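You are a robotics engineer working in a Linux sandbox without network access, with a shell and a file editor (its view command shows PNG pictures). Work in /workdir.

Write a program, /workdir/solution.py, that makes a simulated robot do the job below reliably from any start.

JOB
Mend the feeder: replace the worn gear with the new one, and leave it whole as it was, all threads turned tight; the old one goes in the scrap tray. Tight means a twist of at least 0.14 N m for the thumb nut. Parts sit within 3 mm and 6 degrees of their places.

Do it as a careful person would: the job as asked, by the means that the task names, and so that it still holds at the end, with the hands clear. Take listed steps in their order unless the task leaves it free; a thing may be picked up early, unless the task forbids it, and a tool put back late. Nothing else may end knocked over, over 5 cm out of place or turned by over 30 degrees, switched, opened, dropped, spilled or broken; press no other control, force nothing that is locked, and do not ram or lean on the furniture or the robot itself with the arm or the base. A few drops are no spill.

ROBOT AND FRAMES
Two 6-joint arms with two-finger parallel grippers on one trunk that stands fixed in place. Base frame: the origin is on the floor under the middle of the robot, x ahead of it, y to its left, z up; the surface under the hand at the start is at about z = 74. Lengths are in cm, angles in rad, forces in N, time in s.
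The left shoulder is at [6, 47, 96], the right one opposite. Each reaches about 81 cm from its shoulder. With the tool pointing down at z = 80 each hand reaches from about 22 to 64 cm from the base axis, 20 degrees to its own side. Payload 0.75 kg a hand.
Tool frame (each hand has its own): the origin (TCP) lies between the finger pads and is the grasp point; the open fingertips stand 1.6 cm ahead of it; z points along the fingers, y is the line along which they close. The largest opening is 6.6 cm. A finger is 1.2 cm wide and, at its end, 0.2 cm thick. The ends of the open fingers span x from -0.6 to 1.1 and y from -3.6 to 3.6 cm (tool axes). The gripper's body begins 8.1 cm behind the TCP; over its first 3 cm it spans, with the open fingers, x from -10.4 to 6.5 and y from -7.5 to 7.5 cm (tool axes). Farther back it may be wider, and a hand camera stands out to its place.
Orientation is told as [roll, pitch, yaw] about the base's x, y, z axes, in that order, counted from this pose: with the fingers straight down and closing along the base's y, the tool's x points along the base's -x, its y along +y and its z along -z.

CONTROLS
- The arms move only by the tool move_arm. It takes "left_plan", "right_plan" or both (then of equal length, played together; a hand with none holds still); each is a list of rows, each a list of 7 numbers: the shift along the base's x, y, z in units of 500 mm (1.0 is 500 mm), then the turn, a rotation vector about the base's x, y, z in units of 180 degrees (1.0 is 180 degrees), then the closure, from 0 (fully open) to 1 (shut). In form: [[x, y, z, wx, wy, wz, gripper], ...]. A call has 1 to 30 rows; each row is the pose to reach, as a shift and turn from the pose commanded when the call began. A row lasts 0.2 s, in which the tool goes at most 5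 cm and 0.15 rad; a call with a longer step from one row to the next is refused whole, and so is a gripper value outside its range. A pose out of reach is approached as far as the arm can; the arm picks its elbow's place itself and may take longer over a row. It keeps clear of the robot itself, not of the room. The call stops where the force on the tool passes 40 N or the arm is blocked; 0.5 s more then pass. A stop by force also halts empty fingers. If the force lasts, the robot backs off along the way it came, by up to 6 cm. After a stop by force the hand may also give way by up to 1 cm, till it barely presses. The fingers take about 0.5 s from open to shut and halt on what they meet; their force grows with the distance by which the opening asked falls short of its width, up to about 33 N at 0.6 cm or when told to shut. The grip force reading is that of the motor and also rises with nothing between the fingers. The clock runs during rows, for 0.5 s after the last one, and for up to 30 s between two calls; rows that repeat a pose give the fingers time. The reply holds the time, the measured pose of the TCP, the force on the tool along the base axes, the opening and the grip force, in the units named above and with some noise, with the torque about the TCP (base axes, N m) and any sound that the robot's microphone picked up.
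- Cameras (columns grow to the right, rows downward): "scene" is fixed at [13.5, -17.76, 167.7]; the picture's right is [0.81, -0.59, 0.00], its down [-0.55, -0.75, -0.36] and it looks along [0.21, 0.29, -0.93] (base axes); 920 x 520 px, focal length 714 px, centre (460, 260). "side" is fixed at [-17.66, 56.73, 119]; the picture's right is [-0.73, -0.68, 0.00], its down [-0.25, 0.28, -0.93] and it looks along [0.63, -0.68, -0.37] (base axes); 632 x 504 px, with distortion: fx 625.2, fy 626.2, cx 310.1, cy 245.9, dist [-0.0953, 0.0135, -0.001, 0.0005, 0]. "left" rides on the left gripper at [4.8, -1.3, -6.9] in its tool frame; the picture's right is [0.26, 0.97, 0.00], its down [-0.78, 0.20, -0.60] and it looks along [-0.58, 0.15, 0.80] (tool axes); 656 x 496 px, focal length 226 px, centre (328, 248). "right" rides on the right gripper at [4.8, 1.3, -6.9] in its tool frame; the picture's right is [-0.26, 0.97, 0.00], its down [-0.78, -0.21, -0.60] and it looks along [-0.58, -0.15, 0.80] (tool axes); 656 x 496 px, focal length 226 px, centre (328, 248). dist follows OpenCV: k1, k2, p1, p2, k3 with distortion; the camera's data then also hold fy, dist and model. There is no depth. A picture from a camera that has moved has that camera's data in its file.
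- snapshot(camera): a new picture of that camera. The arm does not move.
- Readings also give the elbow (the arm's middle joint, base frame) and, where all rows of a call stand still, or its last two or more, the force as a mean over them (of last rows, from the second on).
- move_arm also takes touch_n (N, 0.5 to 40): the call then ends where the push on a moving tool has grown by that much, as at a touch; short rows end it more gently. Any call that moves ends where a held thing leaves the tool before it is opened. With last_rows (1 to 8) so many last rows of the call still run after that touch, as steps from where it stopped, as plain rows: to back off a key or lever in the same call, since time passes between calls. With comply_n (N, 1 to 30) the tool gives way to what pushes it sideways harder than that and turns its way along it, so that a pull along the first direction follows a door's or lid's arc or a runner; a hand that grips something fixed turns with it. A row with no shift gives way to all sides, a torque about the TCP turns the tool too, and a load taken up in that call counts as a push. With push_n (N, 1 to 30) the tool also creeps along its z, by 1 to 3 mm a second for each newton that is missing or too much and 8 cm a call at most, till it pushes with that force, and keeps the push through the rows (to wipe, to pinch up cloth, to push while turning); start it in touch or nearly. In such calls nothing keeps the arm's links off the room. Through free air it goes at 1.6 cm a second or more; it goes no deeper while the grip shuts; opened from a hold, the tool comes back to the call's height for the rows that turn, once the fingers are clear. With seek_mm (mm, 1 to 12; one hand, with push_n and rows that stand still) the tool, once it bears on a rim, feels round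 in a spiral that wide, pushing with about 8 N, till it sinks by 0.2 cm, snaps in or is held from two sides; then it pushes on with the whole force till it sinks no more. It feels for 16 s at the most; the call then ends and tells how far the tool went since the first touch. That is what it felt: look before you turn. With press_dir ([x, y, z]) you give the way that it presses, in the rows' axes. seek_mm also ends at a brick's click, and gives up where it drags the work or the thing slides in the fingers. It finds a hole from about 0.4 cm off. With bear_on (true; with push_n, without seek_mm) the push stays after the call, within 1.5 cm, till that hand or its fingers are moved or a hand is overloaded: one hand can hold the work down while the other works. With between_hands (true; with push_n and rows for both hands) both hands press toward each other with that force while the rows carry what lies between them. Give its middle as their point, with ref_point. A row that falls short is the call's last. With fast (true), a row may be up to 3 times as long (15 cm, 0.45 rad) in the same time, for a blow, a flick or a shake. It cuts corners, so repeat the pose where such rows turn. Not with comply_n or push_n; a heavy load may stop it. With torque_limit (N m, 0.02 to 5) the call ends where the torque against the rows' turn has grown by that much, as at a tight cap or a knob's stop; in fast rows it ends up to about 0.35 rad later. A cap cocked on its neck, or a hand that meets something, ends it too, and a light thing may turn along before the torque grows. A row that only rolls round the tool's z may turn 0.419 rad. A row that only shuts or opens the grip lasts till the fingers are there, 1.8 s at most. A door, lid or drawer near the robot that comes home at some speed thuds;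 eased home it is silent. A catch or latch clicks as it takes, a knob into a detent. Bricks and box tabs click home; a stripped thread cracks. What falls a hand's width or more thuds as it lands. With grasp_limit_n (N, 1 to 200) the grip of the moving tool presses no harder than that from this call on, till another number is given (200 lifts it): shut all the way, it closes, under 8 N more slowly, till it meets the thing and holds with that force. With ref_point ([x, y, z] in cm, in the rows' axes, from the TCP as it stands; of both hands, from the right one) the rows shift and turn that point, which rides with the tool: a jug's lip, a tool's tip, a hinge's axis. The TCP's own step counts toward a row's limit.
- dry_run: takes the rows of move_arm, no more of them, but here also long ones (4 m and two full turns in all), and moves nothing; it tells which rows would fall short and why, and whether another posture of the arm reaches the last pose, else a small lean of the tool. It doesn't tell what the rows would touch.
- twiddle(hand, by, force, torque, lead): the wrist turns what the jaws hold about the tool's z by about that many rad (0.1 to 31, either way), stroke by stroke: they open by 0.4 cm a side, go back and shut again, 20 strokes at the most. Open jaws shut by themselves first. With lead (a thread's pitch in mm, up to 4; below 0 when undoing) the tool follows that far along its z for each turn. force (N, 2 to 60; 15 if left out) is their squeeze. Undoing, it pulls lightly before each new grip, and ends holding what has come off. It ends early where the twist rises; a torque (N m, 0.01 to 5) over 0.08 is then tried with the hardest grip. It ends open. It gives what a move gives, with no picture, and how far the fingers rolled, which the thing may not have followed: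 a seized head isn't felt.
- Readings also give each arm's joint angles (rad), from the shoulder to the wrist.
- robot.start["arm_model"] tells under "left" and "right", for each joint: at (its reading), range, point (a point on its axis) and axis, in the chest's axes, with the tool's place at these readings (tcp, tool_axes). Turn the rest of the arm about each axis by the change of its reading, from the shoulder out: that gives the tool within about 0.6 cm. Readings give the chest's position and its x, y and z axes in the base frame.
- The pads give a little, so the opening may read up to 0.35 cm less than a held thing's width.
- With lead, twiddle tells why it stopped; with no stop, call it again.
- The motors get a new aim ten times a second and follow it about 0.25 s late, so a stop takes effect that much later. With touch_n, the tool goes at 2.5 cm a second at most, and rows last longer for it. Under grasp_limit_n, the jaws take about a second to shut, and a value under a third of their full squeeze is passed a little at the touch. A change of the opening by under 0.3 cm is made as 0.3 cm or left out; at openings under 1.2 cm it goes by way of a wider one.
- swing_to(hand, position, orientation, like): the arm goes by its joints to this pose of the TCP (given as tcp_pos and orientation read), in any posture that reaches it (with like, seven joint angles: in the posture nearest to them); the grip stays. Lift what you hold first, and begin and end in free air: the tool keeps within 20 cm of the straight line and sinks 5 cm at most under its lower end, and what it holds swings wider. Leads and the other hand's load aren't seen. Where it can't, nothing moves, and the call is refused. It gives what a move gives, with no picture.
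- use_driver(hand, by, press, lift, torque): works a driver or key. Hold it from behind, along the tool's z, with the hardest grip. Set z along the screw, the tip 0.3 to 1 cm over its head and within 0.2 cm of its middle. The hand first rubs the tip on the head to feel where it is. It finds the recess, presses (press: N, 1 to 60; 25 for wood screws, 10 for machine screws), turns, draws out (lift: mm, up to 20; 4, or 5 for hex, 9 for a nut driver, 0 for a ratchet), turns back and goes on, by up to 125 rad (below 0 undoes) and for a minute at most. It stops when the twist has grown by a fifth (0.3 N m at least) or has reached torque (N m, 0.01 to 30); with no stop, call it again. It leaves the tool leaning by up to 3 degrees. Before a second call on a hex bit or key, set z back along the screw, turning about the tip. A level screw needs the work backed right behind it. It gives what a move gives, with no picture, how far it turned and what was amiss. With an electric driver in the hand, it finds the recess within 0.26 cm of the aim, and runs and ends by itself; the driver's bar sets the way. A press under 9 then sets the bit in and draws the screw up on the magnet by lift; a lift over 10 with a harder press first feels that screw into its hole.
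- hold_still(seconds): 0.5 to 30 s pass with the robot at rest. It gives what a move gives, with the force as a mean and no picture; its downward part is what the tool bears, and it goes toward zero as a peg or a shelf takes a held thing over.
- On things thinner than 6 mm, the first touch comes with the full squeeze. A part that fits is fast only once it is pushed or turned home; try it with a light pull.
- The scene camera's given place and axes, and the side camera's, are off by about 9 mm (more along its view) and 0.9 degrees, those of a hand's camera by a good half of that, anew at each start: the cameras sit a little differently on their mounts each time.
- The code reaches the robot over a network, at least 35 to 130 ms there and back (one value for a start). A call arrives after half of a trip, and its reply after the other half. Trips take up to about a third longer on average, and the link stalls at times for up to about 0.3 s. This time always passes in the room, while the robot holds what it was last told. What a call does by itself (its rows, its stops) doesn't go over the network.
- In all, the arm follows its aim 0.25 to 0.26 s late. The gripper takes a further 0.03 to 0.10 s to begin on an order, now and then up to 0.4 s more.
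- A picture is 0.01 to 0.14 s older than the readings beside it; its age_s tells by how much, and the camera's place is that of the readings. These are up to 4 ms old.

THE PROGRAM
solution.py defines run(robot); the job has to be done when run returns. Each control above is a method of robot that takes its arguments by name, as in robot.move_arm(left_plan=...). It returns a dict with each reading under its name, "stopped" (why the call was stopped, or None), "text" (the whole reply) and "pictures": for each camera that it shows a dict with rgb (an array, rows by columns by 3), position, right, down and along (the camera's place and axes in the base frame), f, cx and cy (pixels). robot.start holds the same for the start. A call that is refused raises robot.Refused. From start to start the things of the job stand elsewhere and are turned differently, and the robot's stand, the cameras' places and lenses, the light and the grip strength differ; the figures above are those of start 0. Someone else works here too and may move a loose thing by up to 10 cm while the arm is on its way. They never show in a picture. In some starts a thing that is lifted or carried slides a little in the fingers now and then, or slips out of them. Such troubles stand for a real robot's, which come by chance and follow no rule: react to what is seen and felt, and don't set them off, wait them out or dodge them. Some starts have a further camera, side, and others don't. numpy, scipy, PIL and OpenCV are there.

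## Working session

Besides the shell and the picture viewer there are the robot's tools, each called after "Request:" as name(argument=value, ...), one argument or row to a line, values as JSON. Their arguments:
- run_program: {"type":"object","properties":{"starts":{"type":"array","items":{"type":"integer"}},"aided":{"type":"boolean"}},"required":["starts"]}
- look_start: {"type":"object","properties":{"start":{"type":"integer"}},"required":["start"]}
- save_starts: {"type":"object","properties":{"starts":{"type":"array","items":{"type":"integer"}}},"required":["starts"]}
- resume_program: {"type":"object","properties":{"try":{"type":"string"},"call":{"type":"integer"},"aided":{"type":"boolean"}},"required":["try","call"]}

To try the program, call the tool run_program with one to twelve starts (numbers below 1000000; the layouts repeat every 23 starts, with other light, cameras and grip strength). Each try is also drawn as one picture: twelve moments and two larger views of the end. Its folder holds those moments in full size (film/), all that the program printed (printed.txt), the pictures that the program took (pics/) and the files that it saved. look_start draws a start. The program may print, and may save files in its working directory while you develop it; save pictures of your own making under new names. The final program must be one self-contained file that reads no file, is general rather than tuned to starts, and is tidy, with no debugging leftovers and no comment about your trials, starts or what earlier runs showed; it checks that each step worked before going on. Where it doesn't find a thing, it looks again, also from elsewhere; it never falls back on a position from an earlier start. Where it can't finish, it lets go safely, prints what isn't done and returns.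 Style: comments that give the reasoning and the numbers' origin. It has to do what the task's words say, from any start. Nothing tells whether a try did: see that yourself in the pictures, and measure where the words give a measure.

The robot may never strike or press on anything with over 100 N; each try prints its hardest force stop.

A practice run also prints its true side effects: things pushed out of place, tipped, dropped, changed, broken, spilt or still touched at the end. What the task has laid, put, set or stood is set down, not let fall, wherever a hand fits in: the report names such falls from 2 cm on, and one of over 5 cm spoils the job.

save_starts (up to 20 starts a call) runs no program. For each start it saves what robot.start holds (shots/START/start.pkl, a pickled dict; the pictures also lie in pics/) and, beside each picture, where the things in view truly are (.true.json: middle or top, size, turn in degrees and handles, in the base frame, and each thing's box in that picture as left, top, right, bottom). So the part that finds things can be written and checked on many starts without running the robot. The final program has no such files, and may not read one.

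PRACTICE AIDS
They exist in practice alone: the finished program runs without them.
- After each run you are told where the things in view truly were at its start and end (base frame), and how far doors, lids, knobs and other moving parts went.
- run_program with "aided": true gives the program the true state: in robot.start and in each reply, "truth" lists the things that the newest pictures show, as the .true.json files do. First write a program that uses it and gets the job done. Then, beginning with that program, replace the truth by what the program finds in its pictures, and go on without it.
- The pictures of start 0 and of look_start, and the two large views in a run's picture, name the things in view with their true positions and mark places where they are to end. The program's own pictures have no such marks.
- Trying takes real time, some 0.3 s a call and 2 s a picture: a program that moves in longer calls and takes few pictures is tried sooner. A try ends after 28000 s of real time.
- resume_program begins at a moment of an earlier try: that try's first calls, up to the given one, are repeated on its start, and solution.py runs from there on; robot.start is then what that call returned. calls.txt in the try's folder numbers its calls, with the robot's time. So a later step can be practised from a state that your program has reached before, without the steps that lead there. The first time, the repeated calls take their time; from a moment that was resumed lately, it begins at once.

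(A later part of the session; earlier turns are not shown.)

Request:
run_program(
  starts=[1125],
  aided=true,
)

```text
start 1125: the program ran to its end; ended at 125 s after 106 calls; force stops 0; side effects: none; picture: runs/040_start1125/film.png
truly, at the start (base frame, cm): new gear middle [45.1, 16.6, 75.4], turned -121.0 degrees; feeder cover middle [46.0, 5.0, 81.6], turned -90.0 degrees; thumb nut middle [46.0, 1.7, 82.7], turned -90.0 degrees; feed wheel middle [46.0, 5.0, 83.2], turned -90.0 degrees; worn gear middle [46.0, 5.0, 80.0], turned -90.0 degrees; scrap tray top [32.7, -4.5, 74.4], turned -102.0 degrees; scrap tray middle [32.7, -4.5, 75.1], turned -102.0 degrees; spares dish middle [45.1, 16.6, 74.6], turned -121.0 degrees; feeder leaflet middle [67.9, -0.1, 87.3], turned -95.0 degrees; blue fuse middle [42.5, 35.2, 75.8], turned -90.0 degrees; terminal block middle [48.0, 35.2, 75.8], turned -90.0 degrees; red fuse middle [42.5, 40.8, 75.8], turned -90.0 degrees; terminal block middle [48.0, 40.8, 75.8], turned -90.0 degrees; module stand middle [48.0, 38.0, 74.7], turned -90.0 degrees
truly, at the end (base frame, cm): new gear middle [45.1, 16.6, 75.4], turned -121.0 degrees; feeder cover middle [46.0, 5.0, 81.6], turned -90.0 degrees; thumb nut middle [46.0, 1.7, 82.7], turned -90.0 degrees; feed wheel middle [46.0, 5.0, 83.2], turned -90.0 degrees; worn gear middle [46.0, 5.0, 80.0], turned -90.0 degrees; scrap tray top [32.7, -4.5, 74.4], turned -102.0 degrees; spares dish middle [45.1, 16.6, 74.6], turned -121.0 degrees; scrap tray middle [32.7, -4.5, 75.1], turned -102.0 degrees; feeder leaflet middle [67.9, -0.1, 87.3], turned -95.0 degrees; blue fuse middle [42.5, 35.2, 75.8], turned -90.0 degrees; terminal block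 middle [48.0, 35.2, 75.8], turned -90.0 degrees; module stand middle [48.0, 38.0, 74.7], turned -90.0 degrees; memory card middle [53.5, 38.0, 76.2], turned -90.0 degrees; red fuse middle [42.5, 40.8, 75.8], turned -90.0 degrees; terminal block middle [48.0, 40.8, 75.8], turned -90.0 degrees
18] B-1 t0.8 | +0.00>-0.00 m0.15 [-14 -22] B0 t1.6 | +0.30>+0.13 m0.16 [-35 -23] B-4 t0.8
   +0.00>+0.05 m0.15 [-34 -23] B-4 t1.5 | -0.30>-0.12 m0.09 [-10 -24] B1 t0.8 | -0.30>+0.01 m0.02 [-9 -17] B2 t0.8 | +0.00>-0.10 m0.02 [-11 -16] B2 t1.6
   +0.20>-0.02 m0.18 [-30 -28] B-4 t0.8 | -0.20>+0.18 m0.12 [-10 -23] B-1 t0.8
rows 2.3 q2 0.66
   -0.30>+0.21 m0.13 [-10 -12] B2 t0.8 | -0.30>-0.41 m0.03 [-19 2] B2 t0.8 | -0.30>-0.29 m0.21 [-14 3] B2 t0.7 | +0.30>-0.14 m0.08 [-38 0] B-2 t0.8
   +0.30>+0.21 m0.13 [-41 1] B-2 t0.8 | -0.02>-0.44 m0.02 [-14 -11] B1 t0.7 | +0.00>-0.11 m0.03 [-16 -12] B0 t1.6 | +0.30>+0.18 m0.17 [-34 -14] B-2 t0.8
   +0.00>+0.04 m0.14 [-33 -15] B-2 t1.6 | -0.30>-0.33 m0.03 [-11 -20] B1 t0.8 | -0.30>-0.09 m0.01 [-9 -17] B1 t0.7 | +0.00>-0.03 m0.03 [-10 -17] B1 t1.6
   +0.20>+0.40 m0.07 [-34 -7] B-1 t0.8 | -0.20>-0.55 m0.07 [-9 -28] B3 t0.7
swing 2.3 q2 0.64
   -0.30>+0.08 m0.02 [-11 -14] B2 t0.8 | -0.30>-0.02 m0.25 [-9 -8] B1 t0.8 | -0.30>-0.46 m0.06 [-5 -21] B1 t0.7 | +0.30>-0.06 m0.18 [-39 -20] B-3 t0.8
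   +0.30>+0.64 m0.02 [-42 -5] B-3 t0.8 | -0.02>-0.14 m0.20 [-14 -8] B2 t0.8 | +0.00>-0.04 m0.20 [-13 -10] B1 t1.6 | +0.30>+0.28 m0.06 [-35 -6] B-3 t0.8
   +0.00>+0.03 m0.08 [-35 -5] B-2 t1.5 | -0.30>-0.43 m0.12 [-16 -6] B2 t0.8 | -0.30>-0.09 m0.09 [-10 -6] B1 t0.8 | +0.00>-0.11 m0.08 [-13 -2] B3 t1.6
   +0.20>+0.01 m0.12 [-32 -9] B-2 t0.8 | -0.20>-0.16 m0.05 [-13 -9] B2 t0.8
rows 4.5 q2 0.89
   -0.30>-0.16 m0.04 [-11 -9] B1 t0.8 | -0.30>-0.18 m0.06 [-13 -1] B3 t0.7 | -0.30>-0.16 m0.17 [-12 2] B2 t0.8 | +0.30>+0.04 m0.19 [-35 -2] B-1 t0.8
   +0.30>+0.54 m0.06 [-35 5] B-1 t0.8 | -0.02>-0.36 m0.07 [-17 1] B1 t0.9 | +0.00>-0.02 m0.07 [-17 1] B2 t1.6 | +0.30>+0.00 m0.05 [-34 -6] B-3 t0.7
   +0.00>+0.02 m0.05 [-34 -6] B-3 t1.6 | -0.30>-0.28 m0.12 [-17 2] B2 t0.8 | -0.30>-0.29 m0.10 [-16 7] B2 t0.8 | +0.00>-0.02 m0.10 [-16 7] B2 t1.6
   +0.20>-0.00 m0.04 [-34 3] B-3 t0.8 | -0.20>-0.38 m0.03 [-13 -4] B1 t0.8
swing 4.5 q2 0.89
   -0.30>-0.08 m0.09 [-12 -5] B2 t0.9 | -0.30>-0.14 m0.18 [-8 -6] B3 t0.7 | -0.30>-0.24 m0.15 [-9 -2] B3 t0.8 | +0.30>+0.06 m0.30 [-34 -8] B-2 t0.8
   +0.30>+0.04 m0.14 [-31 -21] B-3 t0.8 | -0.02>+0.03 m0.13 [-14 -19] B0 t0.8 | +0.00>+0.14 m0.07 [-15 -11] B2 t1.6 | +0.30>+0.05 m0.15 [-34 -17] B-3 t0.7
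   +0.00>+0.20 m0.09 [-34 -11] B-2 t1.6 | -0.30>-0.11 m0.21 [-11 -9] B1 t0.8 | -0.30>-0.10 m0.24 [-10 -3] B2 t0.8 | +0.00>-0.03 m0.19 [-12 -2] B2 t1.6
   +0.20>+0.00 m0.09 [-34 -7] B-2 t0.8 | -0.20>-0.11 m0.07 [-13 -5] B1 t0.7
```

```bash
cd /workdir; cp dev/final_034.py solution.py; cat runs/040_start1125/printed.txt
```

```text
rows 0 q2 0.47
   -0.30>-0.59 m0.16 [-9 -33] B1 t0.7 | -0.30>+0.12 m0.10 [-7 -24] B2 t0.8 | -0.30>-0.14 m0.08 [-5 -23] B3 t0.7 | +0.30>+0.02 m0.17 [-37 -23] B-4 t0.8
   +0.30>+0.88 m0.17 [-39 -1] B-3 t1.0 | -0.02>-0.24 m0.05 [-12 -10] B3 t0.7 | +0.00>-0.01 m0.11 [-13 -9] B2 t1.6 | +0.30>+0.57 m0.08 [-38 10] B-2 t0.8
   +0.00>+0.01 m0.08 [-37 11] B-2 t1.5 | -0.30>-1.02 m0.19 [-24 9] B3 t0.8 | -0.30>-0.89 m0.11 [-25 11] B2 t0.8 | +0.00>-0.04 m0.10 [-27 16] B2 t1.5
   +0.20>+0.10 m0.09 [-36 19] B1 t0.8 | -0.20>-1.70 m0.51 [-16 -25] B1 t1.1
swing 0 q2 0.47
   -0.30>-0.76 m0.02 [-28 16] B2 t0.8 | -0.30>-0.88 m0.05 [-12 -7] B2 t0.8 | -0.30>-0.19 m0.05 [-9 -8] B3 t0.8 | +0.30>-0.01 m0.15 [-42 1] B-3 t0.8
   +0.30>+0.02 m0.15 [-47 2] B-3 t0.8 | -0.02>-0.75 m0.04 [-16 -18] B-1 t0.8 | +0.00>-0.00 m0.15 [-14 -22] B0 t1.6 | +0.30>+0.13 m0.16 [-35 -23] B-4 t0.8
   +0.00>+0.05 m0.15 [-34 -23] B-4 t1.5 | -0.30>-0.12 m0.09 [-10 -24] B1 t0.8 | -0.30>+0.01 m0.02 [-9 -17] B2 t0.8 | +0.00>-0.10 m0.02 [-11 -16] B2 t1.6
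   +0.20>-0.02 m0.18 [-30 -28] B-4 t0.8 | -0.20>+0.18 m0.12 [-10 -23] B-1 t0.8
rows 2.3 q2 0.66
   -0.30>+0.21 m0.13 [-10 -12] B2 t0.8 | -0.30>-0.41 m0.03 [-19 2] B2 t0.8 | -0.30>-0.29 m0.21 [-14 3] B2 t0.7 | +0.30>-0.14 m0.08 [-38 0] B-2 t0.8
   +0.30>+0.21 m0.13 [-41 1] B-2 t0.8 | -0.02>-0.44 m0.02 [-14 -11] B1 t0.7 | +0.00>-0.11 m0.03 [-16 -12] B0 t1.6 | +0.30>+0.18 m0.17 [-34 -14] B-2 t0.8
   +0.00>+0.04 m0.14 [-33 -15] B-2 t1.6 | -0.30>-0.33 m0.03 [-11 -20] B1 t0.8 | -0.30>-0.09 m0.01 [-9 -17] B1 t0.7 | +0.00>-0.03 m0.03 [-10 -17] B1 t1.6
   +0.20>+0.40 m0.07 [-34 -7] B-1 t0.8 | -0.20>-0.55 m0.07 [-9 -28] B3 t0.7
swing 2.3 q2 0.64
   -0.30>+0.08 m0.02 [-11 -14] B2 t0.8 | -0.30>-0.02 m0.25 [-9 -8] B1 t0.8 | -0.30>-0.46 m0.06 [-5 -21] B1 t0.7 | +0.30>-0.06 m0.18 [-39 -20] B-3 t0.8
   +0.30>+0.64 m0.02 [-42 -5] B-3 t0.8 | -0.02>-0.14 m0.20 [-14 -8] B2 t0.8 | +0.00>-0.04 m0.20 [-13 -10] B1 t1.6 | +0.30>+0.28 m0.06 [-35 -6] B-3 t0.8
   +0.00>+0.03 m0.08 [-35 -5] B-2 t1.5 | -0.30>-0.43 m0.12 [-16 -6] B2 t0.8 | -0.30>-0.09 m0.09 [-10 -6] B1 t0.8 | +0.00>-0.11 m0.08 [-13 -2] B3 t1.6
   +0.20>+0.01 m0.12 [-32 -9] B-2 t0.8 | -0.20>-0.16 m0.05 [-13 -9] B2 t0.8
rows 4.5 q2 0.89
   -0.30>-0.16 m0.04 [-11 -9] B1 t0.8 | -0.30>-0.18 m0.06 [-13 -1] B3 t0.7 | -0.30>-0.16 m0.17 [-12 2] B2 t0.8 | +0.30>+0.04 m0.19 [-35 -2] B-1 t0.8
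   +0.30>+0.54 m0.06 [-35 5] B-1 t0.8 | -0.02>-0.36 m0.07 [-17 1] B1 t0.9 | +0.00>-0.02 m0.07 [-17 1] B2 t1.6 | +0.30>+0.00 m0.05 [-34 -6] B-3 t0.7
   +0.00>+0.02 m0.05 [-34 -6] B-3 t1.6 | -0.30>-0.28 m0.12 [-17 2] B2 t0.8 | -0.30>-0.29 m0.10 [-16 7] B2 t0.8 | +0.00>-0.02 m0.10 [-16 7] B2 t1.6
   +0.20>-0.00 m0.04 [-34 3] B-3 t0.8 | -0.20>-0.38 m0.03 [-13 -4] B1 t0.8
swing 4.5 q2 0.89
   -0.30>-0.08 m0.09 [-12 -5] B2 t0.9 | -0.30>-0.14 m0.18 [-8 -6] B3 t0.7 | -0.30>-0.24 m0.15 [-9 -2] B3 t0.8 | +0.30>+0.06 m0.30 [-34 -8] B-2 t0.8
   +0.30>+0.04 m0.14 [-31 -21] B-3 t0.8 | -0.02>+0.03 m0.13 [-14 -19] B0 t0.8 | +0.00>+0.14 m0.07 [-15 -11] B2 t1.6 | +0.30>+0.05 m0.15 [-34 -17] B-3 t0.7
   +0.00>+0.20 m0.09 [-34 -11] B-2 t1.6 | -0.30>-0.11 m0.21 [-11 -9] B1 t0.8 | -0.30>-0.10 m0.24 [-10 -3] B2 t0.8 | +0.00>-0.03 m0.19 [-12 -2] B2 t1.6
   +0.20>+0.00 m0.09 [-34 -7] B-2 t0.8 | -0.20>-0.11 m0.07 [-13 -5] B1 t0.7
```

```bash
cd /workdir; ls; wc -l src/*; cat dev/final.sh; cat dev/build.sh; cat src/40_hand.py
```

```text
__pycache__
dev
pics
runs
shots
solution.py
src
src_025
src_028
src_031
src_034
start0
v
   53 src/00_dbg.py
  166 src/10_geometry.py
  104 src/20_models.py
  300 src/30_vision.py
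   39 src/35_bench.py
  430 src/40_hand.py
  735 src/50_job.py
 1827 total
#!/bin/bash
cd /workdir; cat src/[1-5]*.py | grep -v '#dbg' > solution.py; python3 -m py_compile solution.py
#!/bin/bash
cd /workdir; cat src/*.py "$@" > solution.py; python3 -m py_compile solution.py


# ---------------------------------------------------------------- a hand

class Mishap(Exception):
    """A step has not worked, but may when it is begun afresh."""


class Trouble(Exception):
    """The job can't be finished."""


# Command minus reading, per joint (rad): its mean under the arm's own weight, and the friction's
# dead band to either side of that, as they read when the arm steps to and fro in free air.
SAG = np.array([0.0, -0.023, -0.010, 0.0, 0.0, 0.0])
PLAY = np.array([0.004, 0.016, 0.008, 0.002, 0.003, 0.007])
WRIST = 20.0        # from the TCP back to the wrist's centre
EASY_REACH = 59.3   # from the shoulder to the wrist's centre; the straight arm has 60.5
STRAIGHT = 0.45     # least reading of the elbow, which is straight at 0.21
TRUNK = 26.0        # least x of a low, upright tool: the robot guards its trunk from 25.3 on
STROKE = 2.85       # the wrist rolls this far to either side of its middle
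OPENING = 6.7       # opening per unit of closure, with the pads just touching at closure 0.99
ROW_UNITS = np.repeat([50, np.pi], 3)


class Hand:
    """An arm with its gripper and camera, steered by where the tool truly is.

    The readings are off by joint zero errors, and the camera by its mount. Those are estimated
    (a Kalman filter) from every picture that shows the feeder or the fingers. The state is:
    6 joint offsets, the mount's twist in the tool frame, and a shift of the arm's base.
    """

    def __init__(self, robot, side):
        self.robot, self.side, self.sign = robot, side, 1 if side == 'left' else -1
        model, chest = robot.start['arm_model'][side], np.array(robot.start['chest position'])
        self.joints = [j for j, axis in enumerate(model['axis']) if any(axis)]
        self.zero = np.array(model['at'])[self.joints]
        self.limits = np.array(model['range'])[self.joints] + [0.06, -0.06]
        self.limits[2, 0] = STRAIGHT
        self.axes = [unit(model['axis'][j]) for j in self.joints]
        self.pivots = [chest + model['point'][j] for j in self.joints]
        self.home = Pose(chest + model['tcp'], Rotation.from_matrix(np.array(model['tool_axes']).T).as_matrix())
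        self.shoulder = self.pivots[1]
        # The left camera's right, down and along in the tool frame; the right camera is its mirror image.
        axes = np.array([[0.2562, 0.9666, 0], [-0.7755, 0.2055, -0.597], [-0.577, 0.153, 0.8023]])
        axes[[0, 1, 2], [0, 1, 1]] *= self.sign
        self.given_mount = Pose([4.8, -1.3 * self.sign, -6.9], Rotation.from_matrix(axes.T).as_matrix())
        self.forget()
        self.closure, self.heard, self.calibrated = 0.0, set(), False
        self.held = self.grip = self.held_width = None
        self.q = np.array(robot.start[side + '_joint angles'])[self.joints]
        self.take(robot.start)
        self.command = self.q + SAG / 2
        # A picture's data give the read pose too, but for a fixed offset.
        seen = View(robot.start['pictures'][side]).pose @ self.given_mount.inv()
        self.picture_offset = self.chain(self.q)[0].minus(seen)

    # ---- kinematics

    def chain(self, q):
        """The tool's pose at these joint angles, and its twist per joint."""
        pose, axes, pivots = Pose(), [], []
        for axis, pivot, angle in zip(self.axes, self.pivots, q - self.zero):
            axes.append(pose.R @ axis)
            pivots.append(pose @ pivot)
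            R = turn(axis * angle)
            pose = pose @ Pose(pivot - R @ pivot, R)
        pose = pose @ self.home
        return pose, np.r_[np.cross(axes, pose.p - np.array(pivots)).T, np.transpose(axes)]

    def solve(self, pose, q, limits):
        """Joint angles for a pose. At a joint's limit the place goes first and the tool leans."""
        scale = np.array([1, 1, 1, 1.5, 1.5, 1.5])
        low, high = limits.T
        for _ in range(40):
            at, jacobian = self.chain(q)
            miss, jacobian = scale * pose.minus(at), scale[:, None] * jacobian
            free = np.ones(6, bool)
            for _ in range(2):
                J = jacobian * free
                step = np.linalg.solve(J.T @ J + 1e-3 * np.eye(6), J.T @ miss)
                free &= ~(((q <= low) & (step < 0)) | ((q >= high) & (step > 0)))
            last, q = q, np.clip(q + step * min(1, 0.3 / (np.abs(step).max() + 1e-9)), low, high)
            if np.abs(q - last).max() < 2e-5:
                break
        return q

    def true_pose(self, q, error=None):
        error = self.error if error is None else error
        return self.chain(q + error[:6])[0].shifted(error[12:])

    def angles_for(self, pose, q=None, elbow=np.inf):
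        """The readings at which the tool truly has this pose, with the elbow moved by so much at most."""
        q, limits = self.q if q is None else q, np.r_[self.limits[:5], [[-np.inf, np.inf]]]
        limits[2] = np.clip(limits[2], q[2] - elbow, q[2] + elbow)
        q = self.solve(pose.shifted(-self.error[12:]), q + self.error[:6], limits + self.error[:6, None])
        q = q - self.error[:6]
        return np.r_[q[:5], np.clip(wrap(q[5]), *self.limits[5])]

    def leaned(self, pose):
        """The pose, leaned about the fingertips till the wrist is within easy reach, and that lean.

        Near the trunk it leans the other way: each 6 degrees let the fingertips come 1 cm closer.
        """
        lean = min(6 * (TRUNK - self.chain(self.angles_for(pose))[0].p[0]), 24) * DEG
        if lean > 0:
            return pose.turned(turn([0, lean, 0]), [0, 0, TIP]), lean
        shoulder = self.shoulder + self.error[12:]
        axis = unit(np.cross(UP, shoulder - pose.p))
        for lean in np.arange(60) * DEG:
            tool = pose.turned(turn(axis * lean), [0, 0, TIP])
            if length(tool @ [0, 0, -WRIST] - shoulder) < EASY_REACH:
                break
        return tool, lean

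    def attains(self, pose):
        """Whether the wrist's joints allow this pose, with the wrist clear of the trunk."""
        q = self.angles_for(pose)
        return (abs(q[5]) < STROKE and length(self.true_pose(q).minus(pose)[3:]) < 3 * DEG
                and (pose @ [0, 0, -WRIST])[0] > min(TRUNK, pose.p[0]) - 4)

    def reaches(self, pose):
        return self.leaned(pose)[1] == 0 and self.attains(pose)

    def lean_at(self, place):
        return self.leaned(pointing_down(place + UP * (TIP + 1)))[1]

    def camera(self, error=None):
        error = self.error if error is None else error
        return self.true_pose(self.q, error) @ self.given_mount.plus(error[6:12])

    @property
    def pose(self):
        return self.true_pose(self.q)

    @property
    def point(self):
        """The point of the tool that is steered: the foot of what it holds upright, or else between the fingertips."""
        return self.grip.p if self.held and not self.holds_fallen else np.array([0, 0, TIP])

    @property
    def holds_fallen(self):
        return self.grip.tilt < 150 * DEG

    def height_at(self, pose):
        return (pose @ self.point)[2] - BENCH

    @property
    def height(self):
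        return self.height_at(self.pose)

    # ---- readings and their errors

    def forget(self):
        """Before any picture, the errors are only known by their told size."""
        joints, mount, base = np.array([2.5, 1, 1, 3, 3, 3]) * DEG, [0.45] * 3 + [0.4 * DEG] * 3, [1.5, 1.5, 0.4]
        self.error, self.doubt = np.zeros(15), np.diag(np.r_[joints, mount, base] ** 2)

    def widened(self, shift):
        """The doubt of the errors, were the arm also off by about this shift and each joint by 0.3 degrees."""
        return self.doubt + np.diag(np.square([0.3 * DEG] * 6 + [0] * 6 + shift))

    def take(self, reply):
        """Note a reply. The joint readings are coarse; the TCP's reading gives finer angles."""
        def read(name):
            return reply[f'{self.side}_{name}']
        R = Rotation.from_euler('xyz', read('orientation')).as_matrix() @ TOOL_DOWN
        self.moved_to(self.refined(Pose(read('tcp_pos'), R), np.array(read('joint angles'))[self.joints]))
        self.width, self.stopped = read('width'), reply['stopped']
        self.force = np.array(reply.get(self.side + '_mean force', read('wrist_force')))
        self.twist = -np.array(read('wrist_torque')) @ R[:, 2]      # against turning clockwise
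        for line in reply['text'].splitlines():
            if line.startswith('heard'):
                self.heard.update(re.findall('[a-z]+', line))
        self.reply = reply  #dbg
        NOTE(self, reply)  #dbg

    @property
    def bearing(self):
        """The upward force on the tool as the shoulder alone tells it; the elbow's friction drops out."""
        arm = self.chain(self.q)[0] @ [0, 0, -WRIST] - self.shoulder
        return self.force[2] - arm[2] * (self.force[:2] @ arm[:2]) / (arm[:2] @ arm[:2])

    def refined(self, pose, q):
        """Joint angles that suit a pose, read to 0.01 cm and 1 mrad, and these angles, read to 4 mrad."""
        at, jacobian = self.chain(q)
        J = jacobian / np.r_[[0.01] * 3, [0.001] * 3][:, None]
        miss = pose.minus(at) / np.r_[[0.01] * 3, [0.001] * 3]
        return q + np.linalg.solve(J.T @ J + np.eye(6) / 0.004 ** 2, J.T @ miss)

    def moved_to(self, q):
        """The links bend differently in another posture, so old pictures count for less there."""
        way = length(self.chain(q)[0].p - self.chain(self.q)[0].p) + 3 * abs(q[5] - self.q[5])
        drift = np.r_[np.array([0.01, 0.015, 0.015, 0.03, 0.03, 0.02]) * DEG, np.zeros(6), [0.004] * 3]
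        self.doubt = self.doubt + np.diag(drift ** 2) * way
        self.q = q

    def sensitivity(self, measure):
        now = measure(self.error)
        return np.array([measure(self.error + e).minus(now) for e in 1e-4 * np.eye(15)]).T / 1e-4

    def learn(self, measure, fit, floor):
        """Correct the errors so that measure(errors), a pose, comes to what a fit has found."""
        H = self.sensitivity(measure)
        noise = np.linalg.inv(fit.weight + 1e-6 * np.eye(6)) + np.diag(np.square(floor))
        gain = self.doubt @ H.T @ np.linalg.inv(H @ self.doubt @ H.T + noise)
        self.error = self.error + gain @ fit.pose.minus(measure(self.error))
        self.doubt = (np.eye(15) - gain @ H) @ self.doubt
        self.doubt = (self.doubt + self.doubt.T) / 2

    def look(self):
        view = View(self.robot.snapshot(camera=self.side)['pictures'][self.side])
        self.moved_to(self.refined((view.pose @ self.given_mount.inv()).plus(self.picture_offset), self.q))
        view.pose = self.camera()
        return view

    def in_the_way(self):
        """What rides with the hand and hides things from its camera."""
        riders = [(fingers(self.width), self.pose)]
        return riders + ([(MODEL[self.held], self.pose @ self.grip)] if self.held else [])

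    def see_fingers(self, view):
        """Find the camera's mount from where the fingers show."""
        model, tool, camera = fingers(self.width), self.pose, view.pose
        starts = [tool.shifted(camera.R[:, 2] * d) for d in (-0.8, -0.4, 0, 0.4, 0.8)]
        start = search(view, model, starts, (), 36)[0]      # 1 cm of error in the mount makes about 25 px
        start = Pose(start @ [0, 0, TIP] - tool.R[:, 2] * TIP, tool.R)
        fit = Fit(view, model, start, tool, [0.5] * 3 + [0.4 * DEG] * 3, reaches=(6, 4, 3, 2, 1.5))
        LOG('fingers', self.side, fit.share, fit.count, fit.pose.minus(tool))  #dbg
        if fit.share < 0.7:
            return False
        self.learn(lambda e: camera @ self.given_mount.plus(e[6:12]).inv(), fit, [0.02] * 3 + [0.2 * DEG] * 3)
        view.pose = self.camera()
        return True

    def see_fixed(self, view, model, place, others=()):
        """Correct the errors from the feeder, whose place is known. It is sought within twice their deviation."""
        camera, others = view.pose, list(others) + self.in_the_way()

        def shown(error):
            return camera @ self.camera(error).inv() @ place

        def sought(doubt):
            H = self.sensitivity(shown)
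            spread = 4 * H @ doubt @ H.T + np.diag(np.square([0.1] * 3 + [0.5 * DEG] * 3))
            scale = view.f / length(place.p - camera.p)
            reach = int(np.clip(scale * np.sqrt(np.trace(spread[:3, :3])), 6, 60))
            starts = [place]
            if reach > 15:      # so far off, the outline's size, turn and parallax differ too
                middle = Pose(place.p + 5 * UP)
                starts = [middle @ Pose(unit(middle.p - camera.p) * d, turn(UP * a * DEG)) @ middle.inv() @ place
                          for a in (-7, -3.5, 0, 3.5, 7) for d in (-1, 0, 1)]
                starts += [place.shifted(0.9 * way.R[0]) for way in turns(360, 45)]
            start = search(view, model, starts, others, reach)[0]
            self.reach = reach  #dbg
            return Fit(view, model, start, place, spread, others, (6, 5, 4, 3, 2, 1.5) if reach > 15 else (3, 2, 1.5))

        fit = sought(self.doubt)
        # From right over the feeder, 0.85 or more of its outline fits. If less does, the errors were learnt wrongly.
        if fit.share < 0.8 and length((self.pose.p - place.p)[:2]) < 6:
            doubt = self.widened([0.7] * 3)
            wider = sought(doubt)
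            LOG('WIDER', fit.share, wider.share)  #dbg
            if wider.share > 0.85:
                fit, self.doubt = wider, doubt
        LOG('fixed', self.side, self.reach, fit.share, fit.count, (fit.pose @ [0, 0, 8] - place @ [0, 0, 8]), fit.pose.minus(place)[3:] / DEG)  #dbg
        if fit.share < 0.6 or fit.count < 50:
            return False
        self.learn(shown, fit, [0.01] * 3 + [0.1 * DEG] * 3)
        view.pose = self.camera()
        return True

    def see_held(self, view, others):
        """Find how the held part sits. The pads fix it along y; it may have slid or tipped between them."""
        tool, model, others = self.pose, MODEL[self.held], list(others) + [(fingers(self.width), self.pose)]
        expected, axes = tool @ self.grip, np.kron(np.eye(2), tool.R)
        tipping = dict(cover=5, new=3).get(self.held, 1.5) * DEG     # the tilt of the other parts hardly shows
        spinning = 5 * DEG if self.held == 'nut' else 1 * DEG
        spread = axes @ np.diag(np.square([0.4, 0.04, 0.25, 1 * DEG, tipping, spinning])) @ axes.T
        fit = fit_part(view, self.held, [expected], expected, spread, others)
        start = search(view, model, [expected.shifted(tool.R[:, 2] * d) for d in (-0.4, 0, 0.4, 0.8)], others, 14)[0]
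        moved = fit_part(view, self.held, [start], expected, spread, others)
        LOG('held', self.held, fit.share, fit.count, (tool.inv() @ fit.pose).minus(self.grip) / np.repeat([1, DEG], 3), '|', moved.share, moved.count, (tool.inv() @ moved.pose).minus(self.grip) / np.repeat([1, DEG], 3))  #dbg
        fit = moved if moved.share > fit.share + 0.02 else fit
        if fit.share > 0.45:
            self.grip = tool.inv() @ fit.pose

    # ---- motion

    def ended(self, reply):
        """Note how a move has ended. False if it was stopped, which also moves the command to where the arm is."""
        self.take(reply)
        if self.stopped:
            self.command = self.q.copy()
        if self.held and ('left the tool' in (self.stopped or '') or self.width < 0.6 * self.held_width):
            lost, self.held = self.held, None
            raise Mishap(f'the {PARTS[lost].title} slipped out of the fingers')
        return not self.stopped

    def play(self, rows, **options):
        return self.ended(self.robot.move_arm(**{self.side + '_plan': rows}, **options))

    def send(self, commands):
        """Play joint commands as rows, with more put between them to keep under a row's 5 cm and 0.15 rad."""
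        waypoints = [self.chain(self.command)[0]]
        for command in commands:
            last = waypoints[-1]
            twist = self.chain(command)[0].minus(last)
            n = max(1, int(np.ceil(max(length(twist[:3]) / 4.5, length(twist[3:]) / 0.14))))
            waypoints += [last.plus(twist * (i + 1) / n) for i in range(n)]
        for i in range(0, len(waypoints) - 1, 30):
            origin, part = waypoints[i], waypoints[i + 1:i + 31]
            if not self.play([np.r_[pose.minus(origin) / ROW_UNITS, self.closure].tolist() for pose in part]):
                return False
        self.command = np.array(commands[-1])
        return True

    def swing(self, q):
        """Go to these joint angles. Rows only shift the command; after this it is known exactly."""
        like = np.zeros(7)
        like[self.joints] = q
        pose = self.chain(q)[0]
        angles = Rotation.from_matrix(pose.R @ TOOL_DOWN).as_euler('xyz')
        reply = self.robot.swing_to(hand=self.side, position=pose.p.tolist(), orientation=angles.tolist(),
                                    like=like.tolist())
        self.command = q
        self.ended(reply)

    def travel(self, *poses):
        """Go through free air along straight lines, to within a few millimetres."""
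        q, steps = self.q, []
        for pose in poses:
            start, end = q, self.angles_for(pose, q)
            a, b = self.true_pose(start).p, self.true_pose(end).p
            n = max(2, int(np.ceil(max(length(b - a) / 3, np.abs(end - start).max() / 0.12))))
            for share in np.arange(1, n + 1) / n:
                between = start + (end - start) * share
                before, q = q, self.angles_for(Pose(a + (b - a) * share, self.true_pose(between).R), between)
                steps.append(q + SAG + 0.6 * np.clip((q - before) / 0.003, -1, 1) * PLAY)
        if not self.send(steps + steps[-1:]):
            raise Mishap(f'the {self.side} arm was stopped on its way')

    def step(self, goal, rise):
        """Rise by so much (sink, if below 0) while the steered point is brought over its place in `goal`.

        The wrist has the least friction, so it takes out the last 0.15 cm, and the lean that this
        leaves is put up with to 1 degree. Errors are taken out by 0.6 per step, as joints slip in
        jerks. Where the base or the shoulder has to turn round, its command skips the dead band.
        A nearly straight elbow is kept almost still: it follows seconds late, and for each millimetre
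        of reach it moves the hand up or down by seven.
        """
        now, point = self.pose, self.point
        aim = self.true_pose(self.angles_for(goal.shifted(UP * (self.height + rise - self.height_at(goal)))))
        miss, spin = 0.6 * (goal @ point - now @ point)[:2], 0.6 * aim.minus(now)[3:]
        coarse = beyond(miss, 0.6 * 0.15)
        R = turn(np.r_[beyond(spin[:2], 0.6 * DEG), beyond(spin[2:], 0.15 * DEG)])
        elbow = np.interp(self.q[2], [0.55, 0.8, 1.2], [0.002, 0.012, 0.1])
        way = self.angles_for(now.turned(R, point).shifted(np.r_[coarse, rise]), elbow=elbow) - self.q
        wrist = self.chain(self.q + self.error[:6])[1][:, 3:5]
        lever = wrist[:3] + np.cross(wrist[3:].T, now.R @ point).T
        way[3:5] += np.linalg.solve(lever[:2], miss - coarse)
        wish = [np.sign(way[0]) * (abs(way[0]) > 0.0007), -np.sign(rise), 0, 0, 0, 0]
        lacking = SAG + 0.6 * PLAY * wish - (self.command - self.q)
        slack = np.where(lacking * wish > 0, lacking, 0)
        rows = max(1, int(abs(rise) / 0.3))
        done = self.send([self.command + slack + way * (i + 1) / rows for i in range(rows)])
        STATE(self, '   step', goal)  #dbg
        # The shoulder pushes with 0.6 N for each mrad of lead. With far less, the robot has held the rows back.
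        if (self.command - self.q)[1] > 0.02 + 0.002 * max(self.bearing, 0):
            LOG('NOTE held back')  #dbg
            self.relax()
            return False
        return done

    def slide(self, goal, pace=0.3, limit=7.0, until=None):
        """Go straight up or down to a pose. False if more than `limit` N resist; free air reads up to 5."""
        way = np.sign(self.height_at(goal) - self.height)
        for _ in range(60):
            rest = way * (self.height_at(goal) - self.height)
            if rest < 0.1 or until in self.heard:
                return True
            if not self.step(goal, way * min(rest, pace)) or -way * self.bearing > limit:
                break
        return False

    def rise(self, by, limit=12.0):
        return self.slide(self.pose.shifted(UP * by), 0.45, limit)

    def settle(self, goal, within=0.07):
        """Take out what is left of the error. Near full stretch a step may overshoot by 0.6 cm in height.

        Where the height is good, a slight sinking keeps the shoulder's friction one way.
        """
        for attempt in range(12):
            miss = goal @ self.point - self.pose @ self.point
            level = abs(miss[2]) < 0.17 + 0.01 * attempt
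            if level and length(miss[:2]) < within + 0.01 * attempt or self.bearing > 8:
                return
            self.step(goal, -0.02 if level else 0.7 * miss[2])

    def feel(self, wide):
        """Let the robot feel round for the hole in a spiral so many mm wide, and push the load down into it."""
        down = self.chain(self.angles_for(self.pose.shifted(-UP)))[0].p - self.chain(self.q)[0].p
        self.play([[0] * 6 + [self.closure]] * 2, push_n=10, seek_mm=wide, press_dir=unit(down).tolist())
        STATE(self, 'felt')  #dbg
        self.relax()

    def relax(self):
        """Put every joint's command in the middle of its dead band: the tool then pushes nowhere."""
        self.swing(self.q + SAG)

    def set_opening(self, width):
        self.closure = float(np.clip(0.99 - width / OPENING, 0, 1))
        self.send([self.command] * 2)

    def roll(self, angle):
        """Turn the last joint alone, in rows of under 0.419 rad; more than 0 is anticlockwise from above."""
        calls = int(np.ceil(abs(angle) / 3))
        for _ in range(calls):
            part = self.sign * angle / calls
            n, axis = int(np.ceil(abs(part) / 0.4)), self.chain(self.command)[1][3:, 5]
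            rows = [[0, 0, 0, *(axis * part * (i + 1) / n / np.pi), self.closure] for i in range(n)]
            if not self.play(rows):
                raise Mishap(f'the {self.side} wrist was stopped')
            self.command = self.command + [0, 0, 0, 0, 0, part]

    @property
    def rolled(self):
        return self.sign * self.q[5]
```

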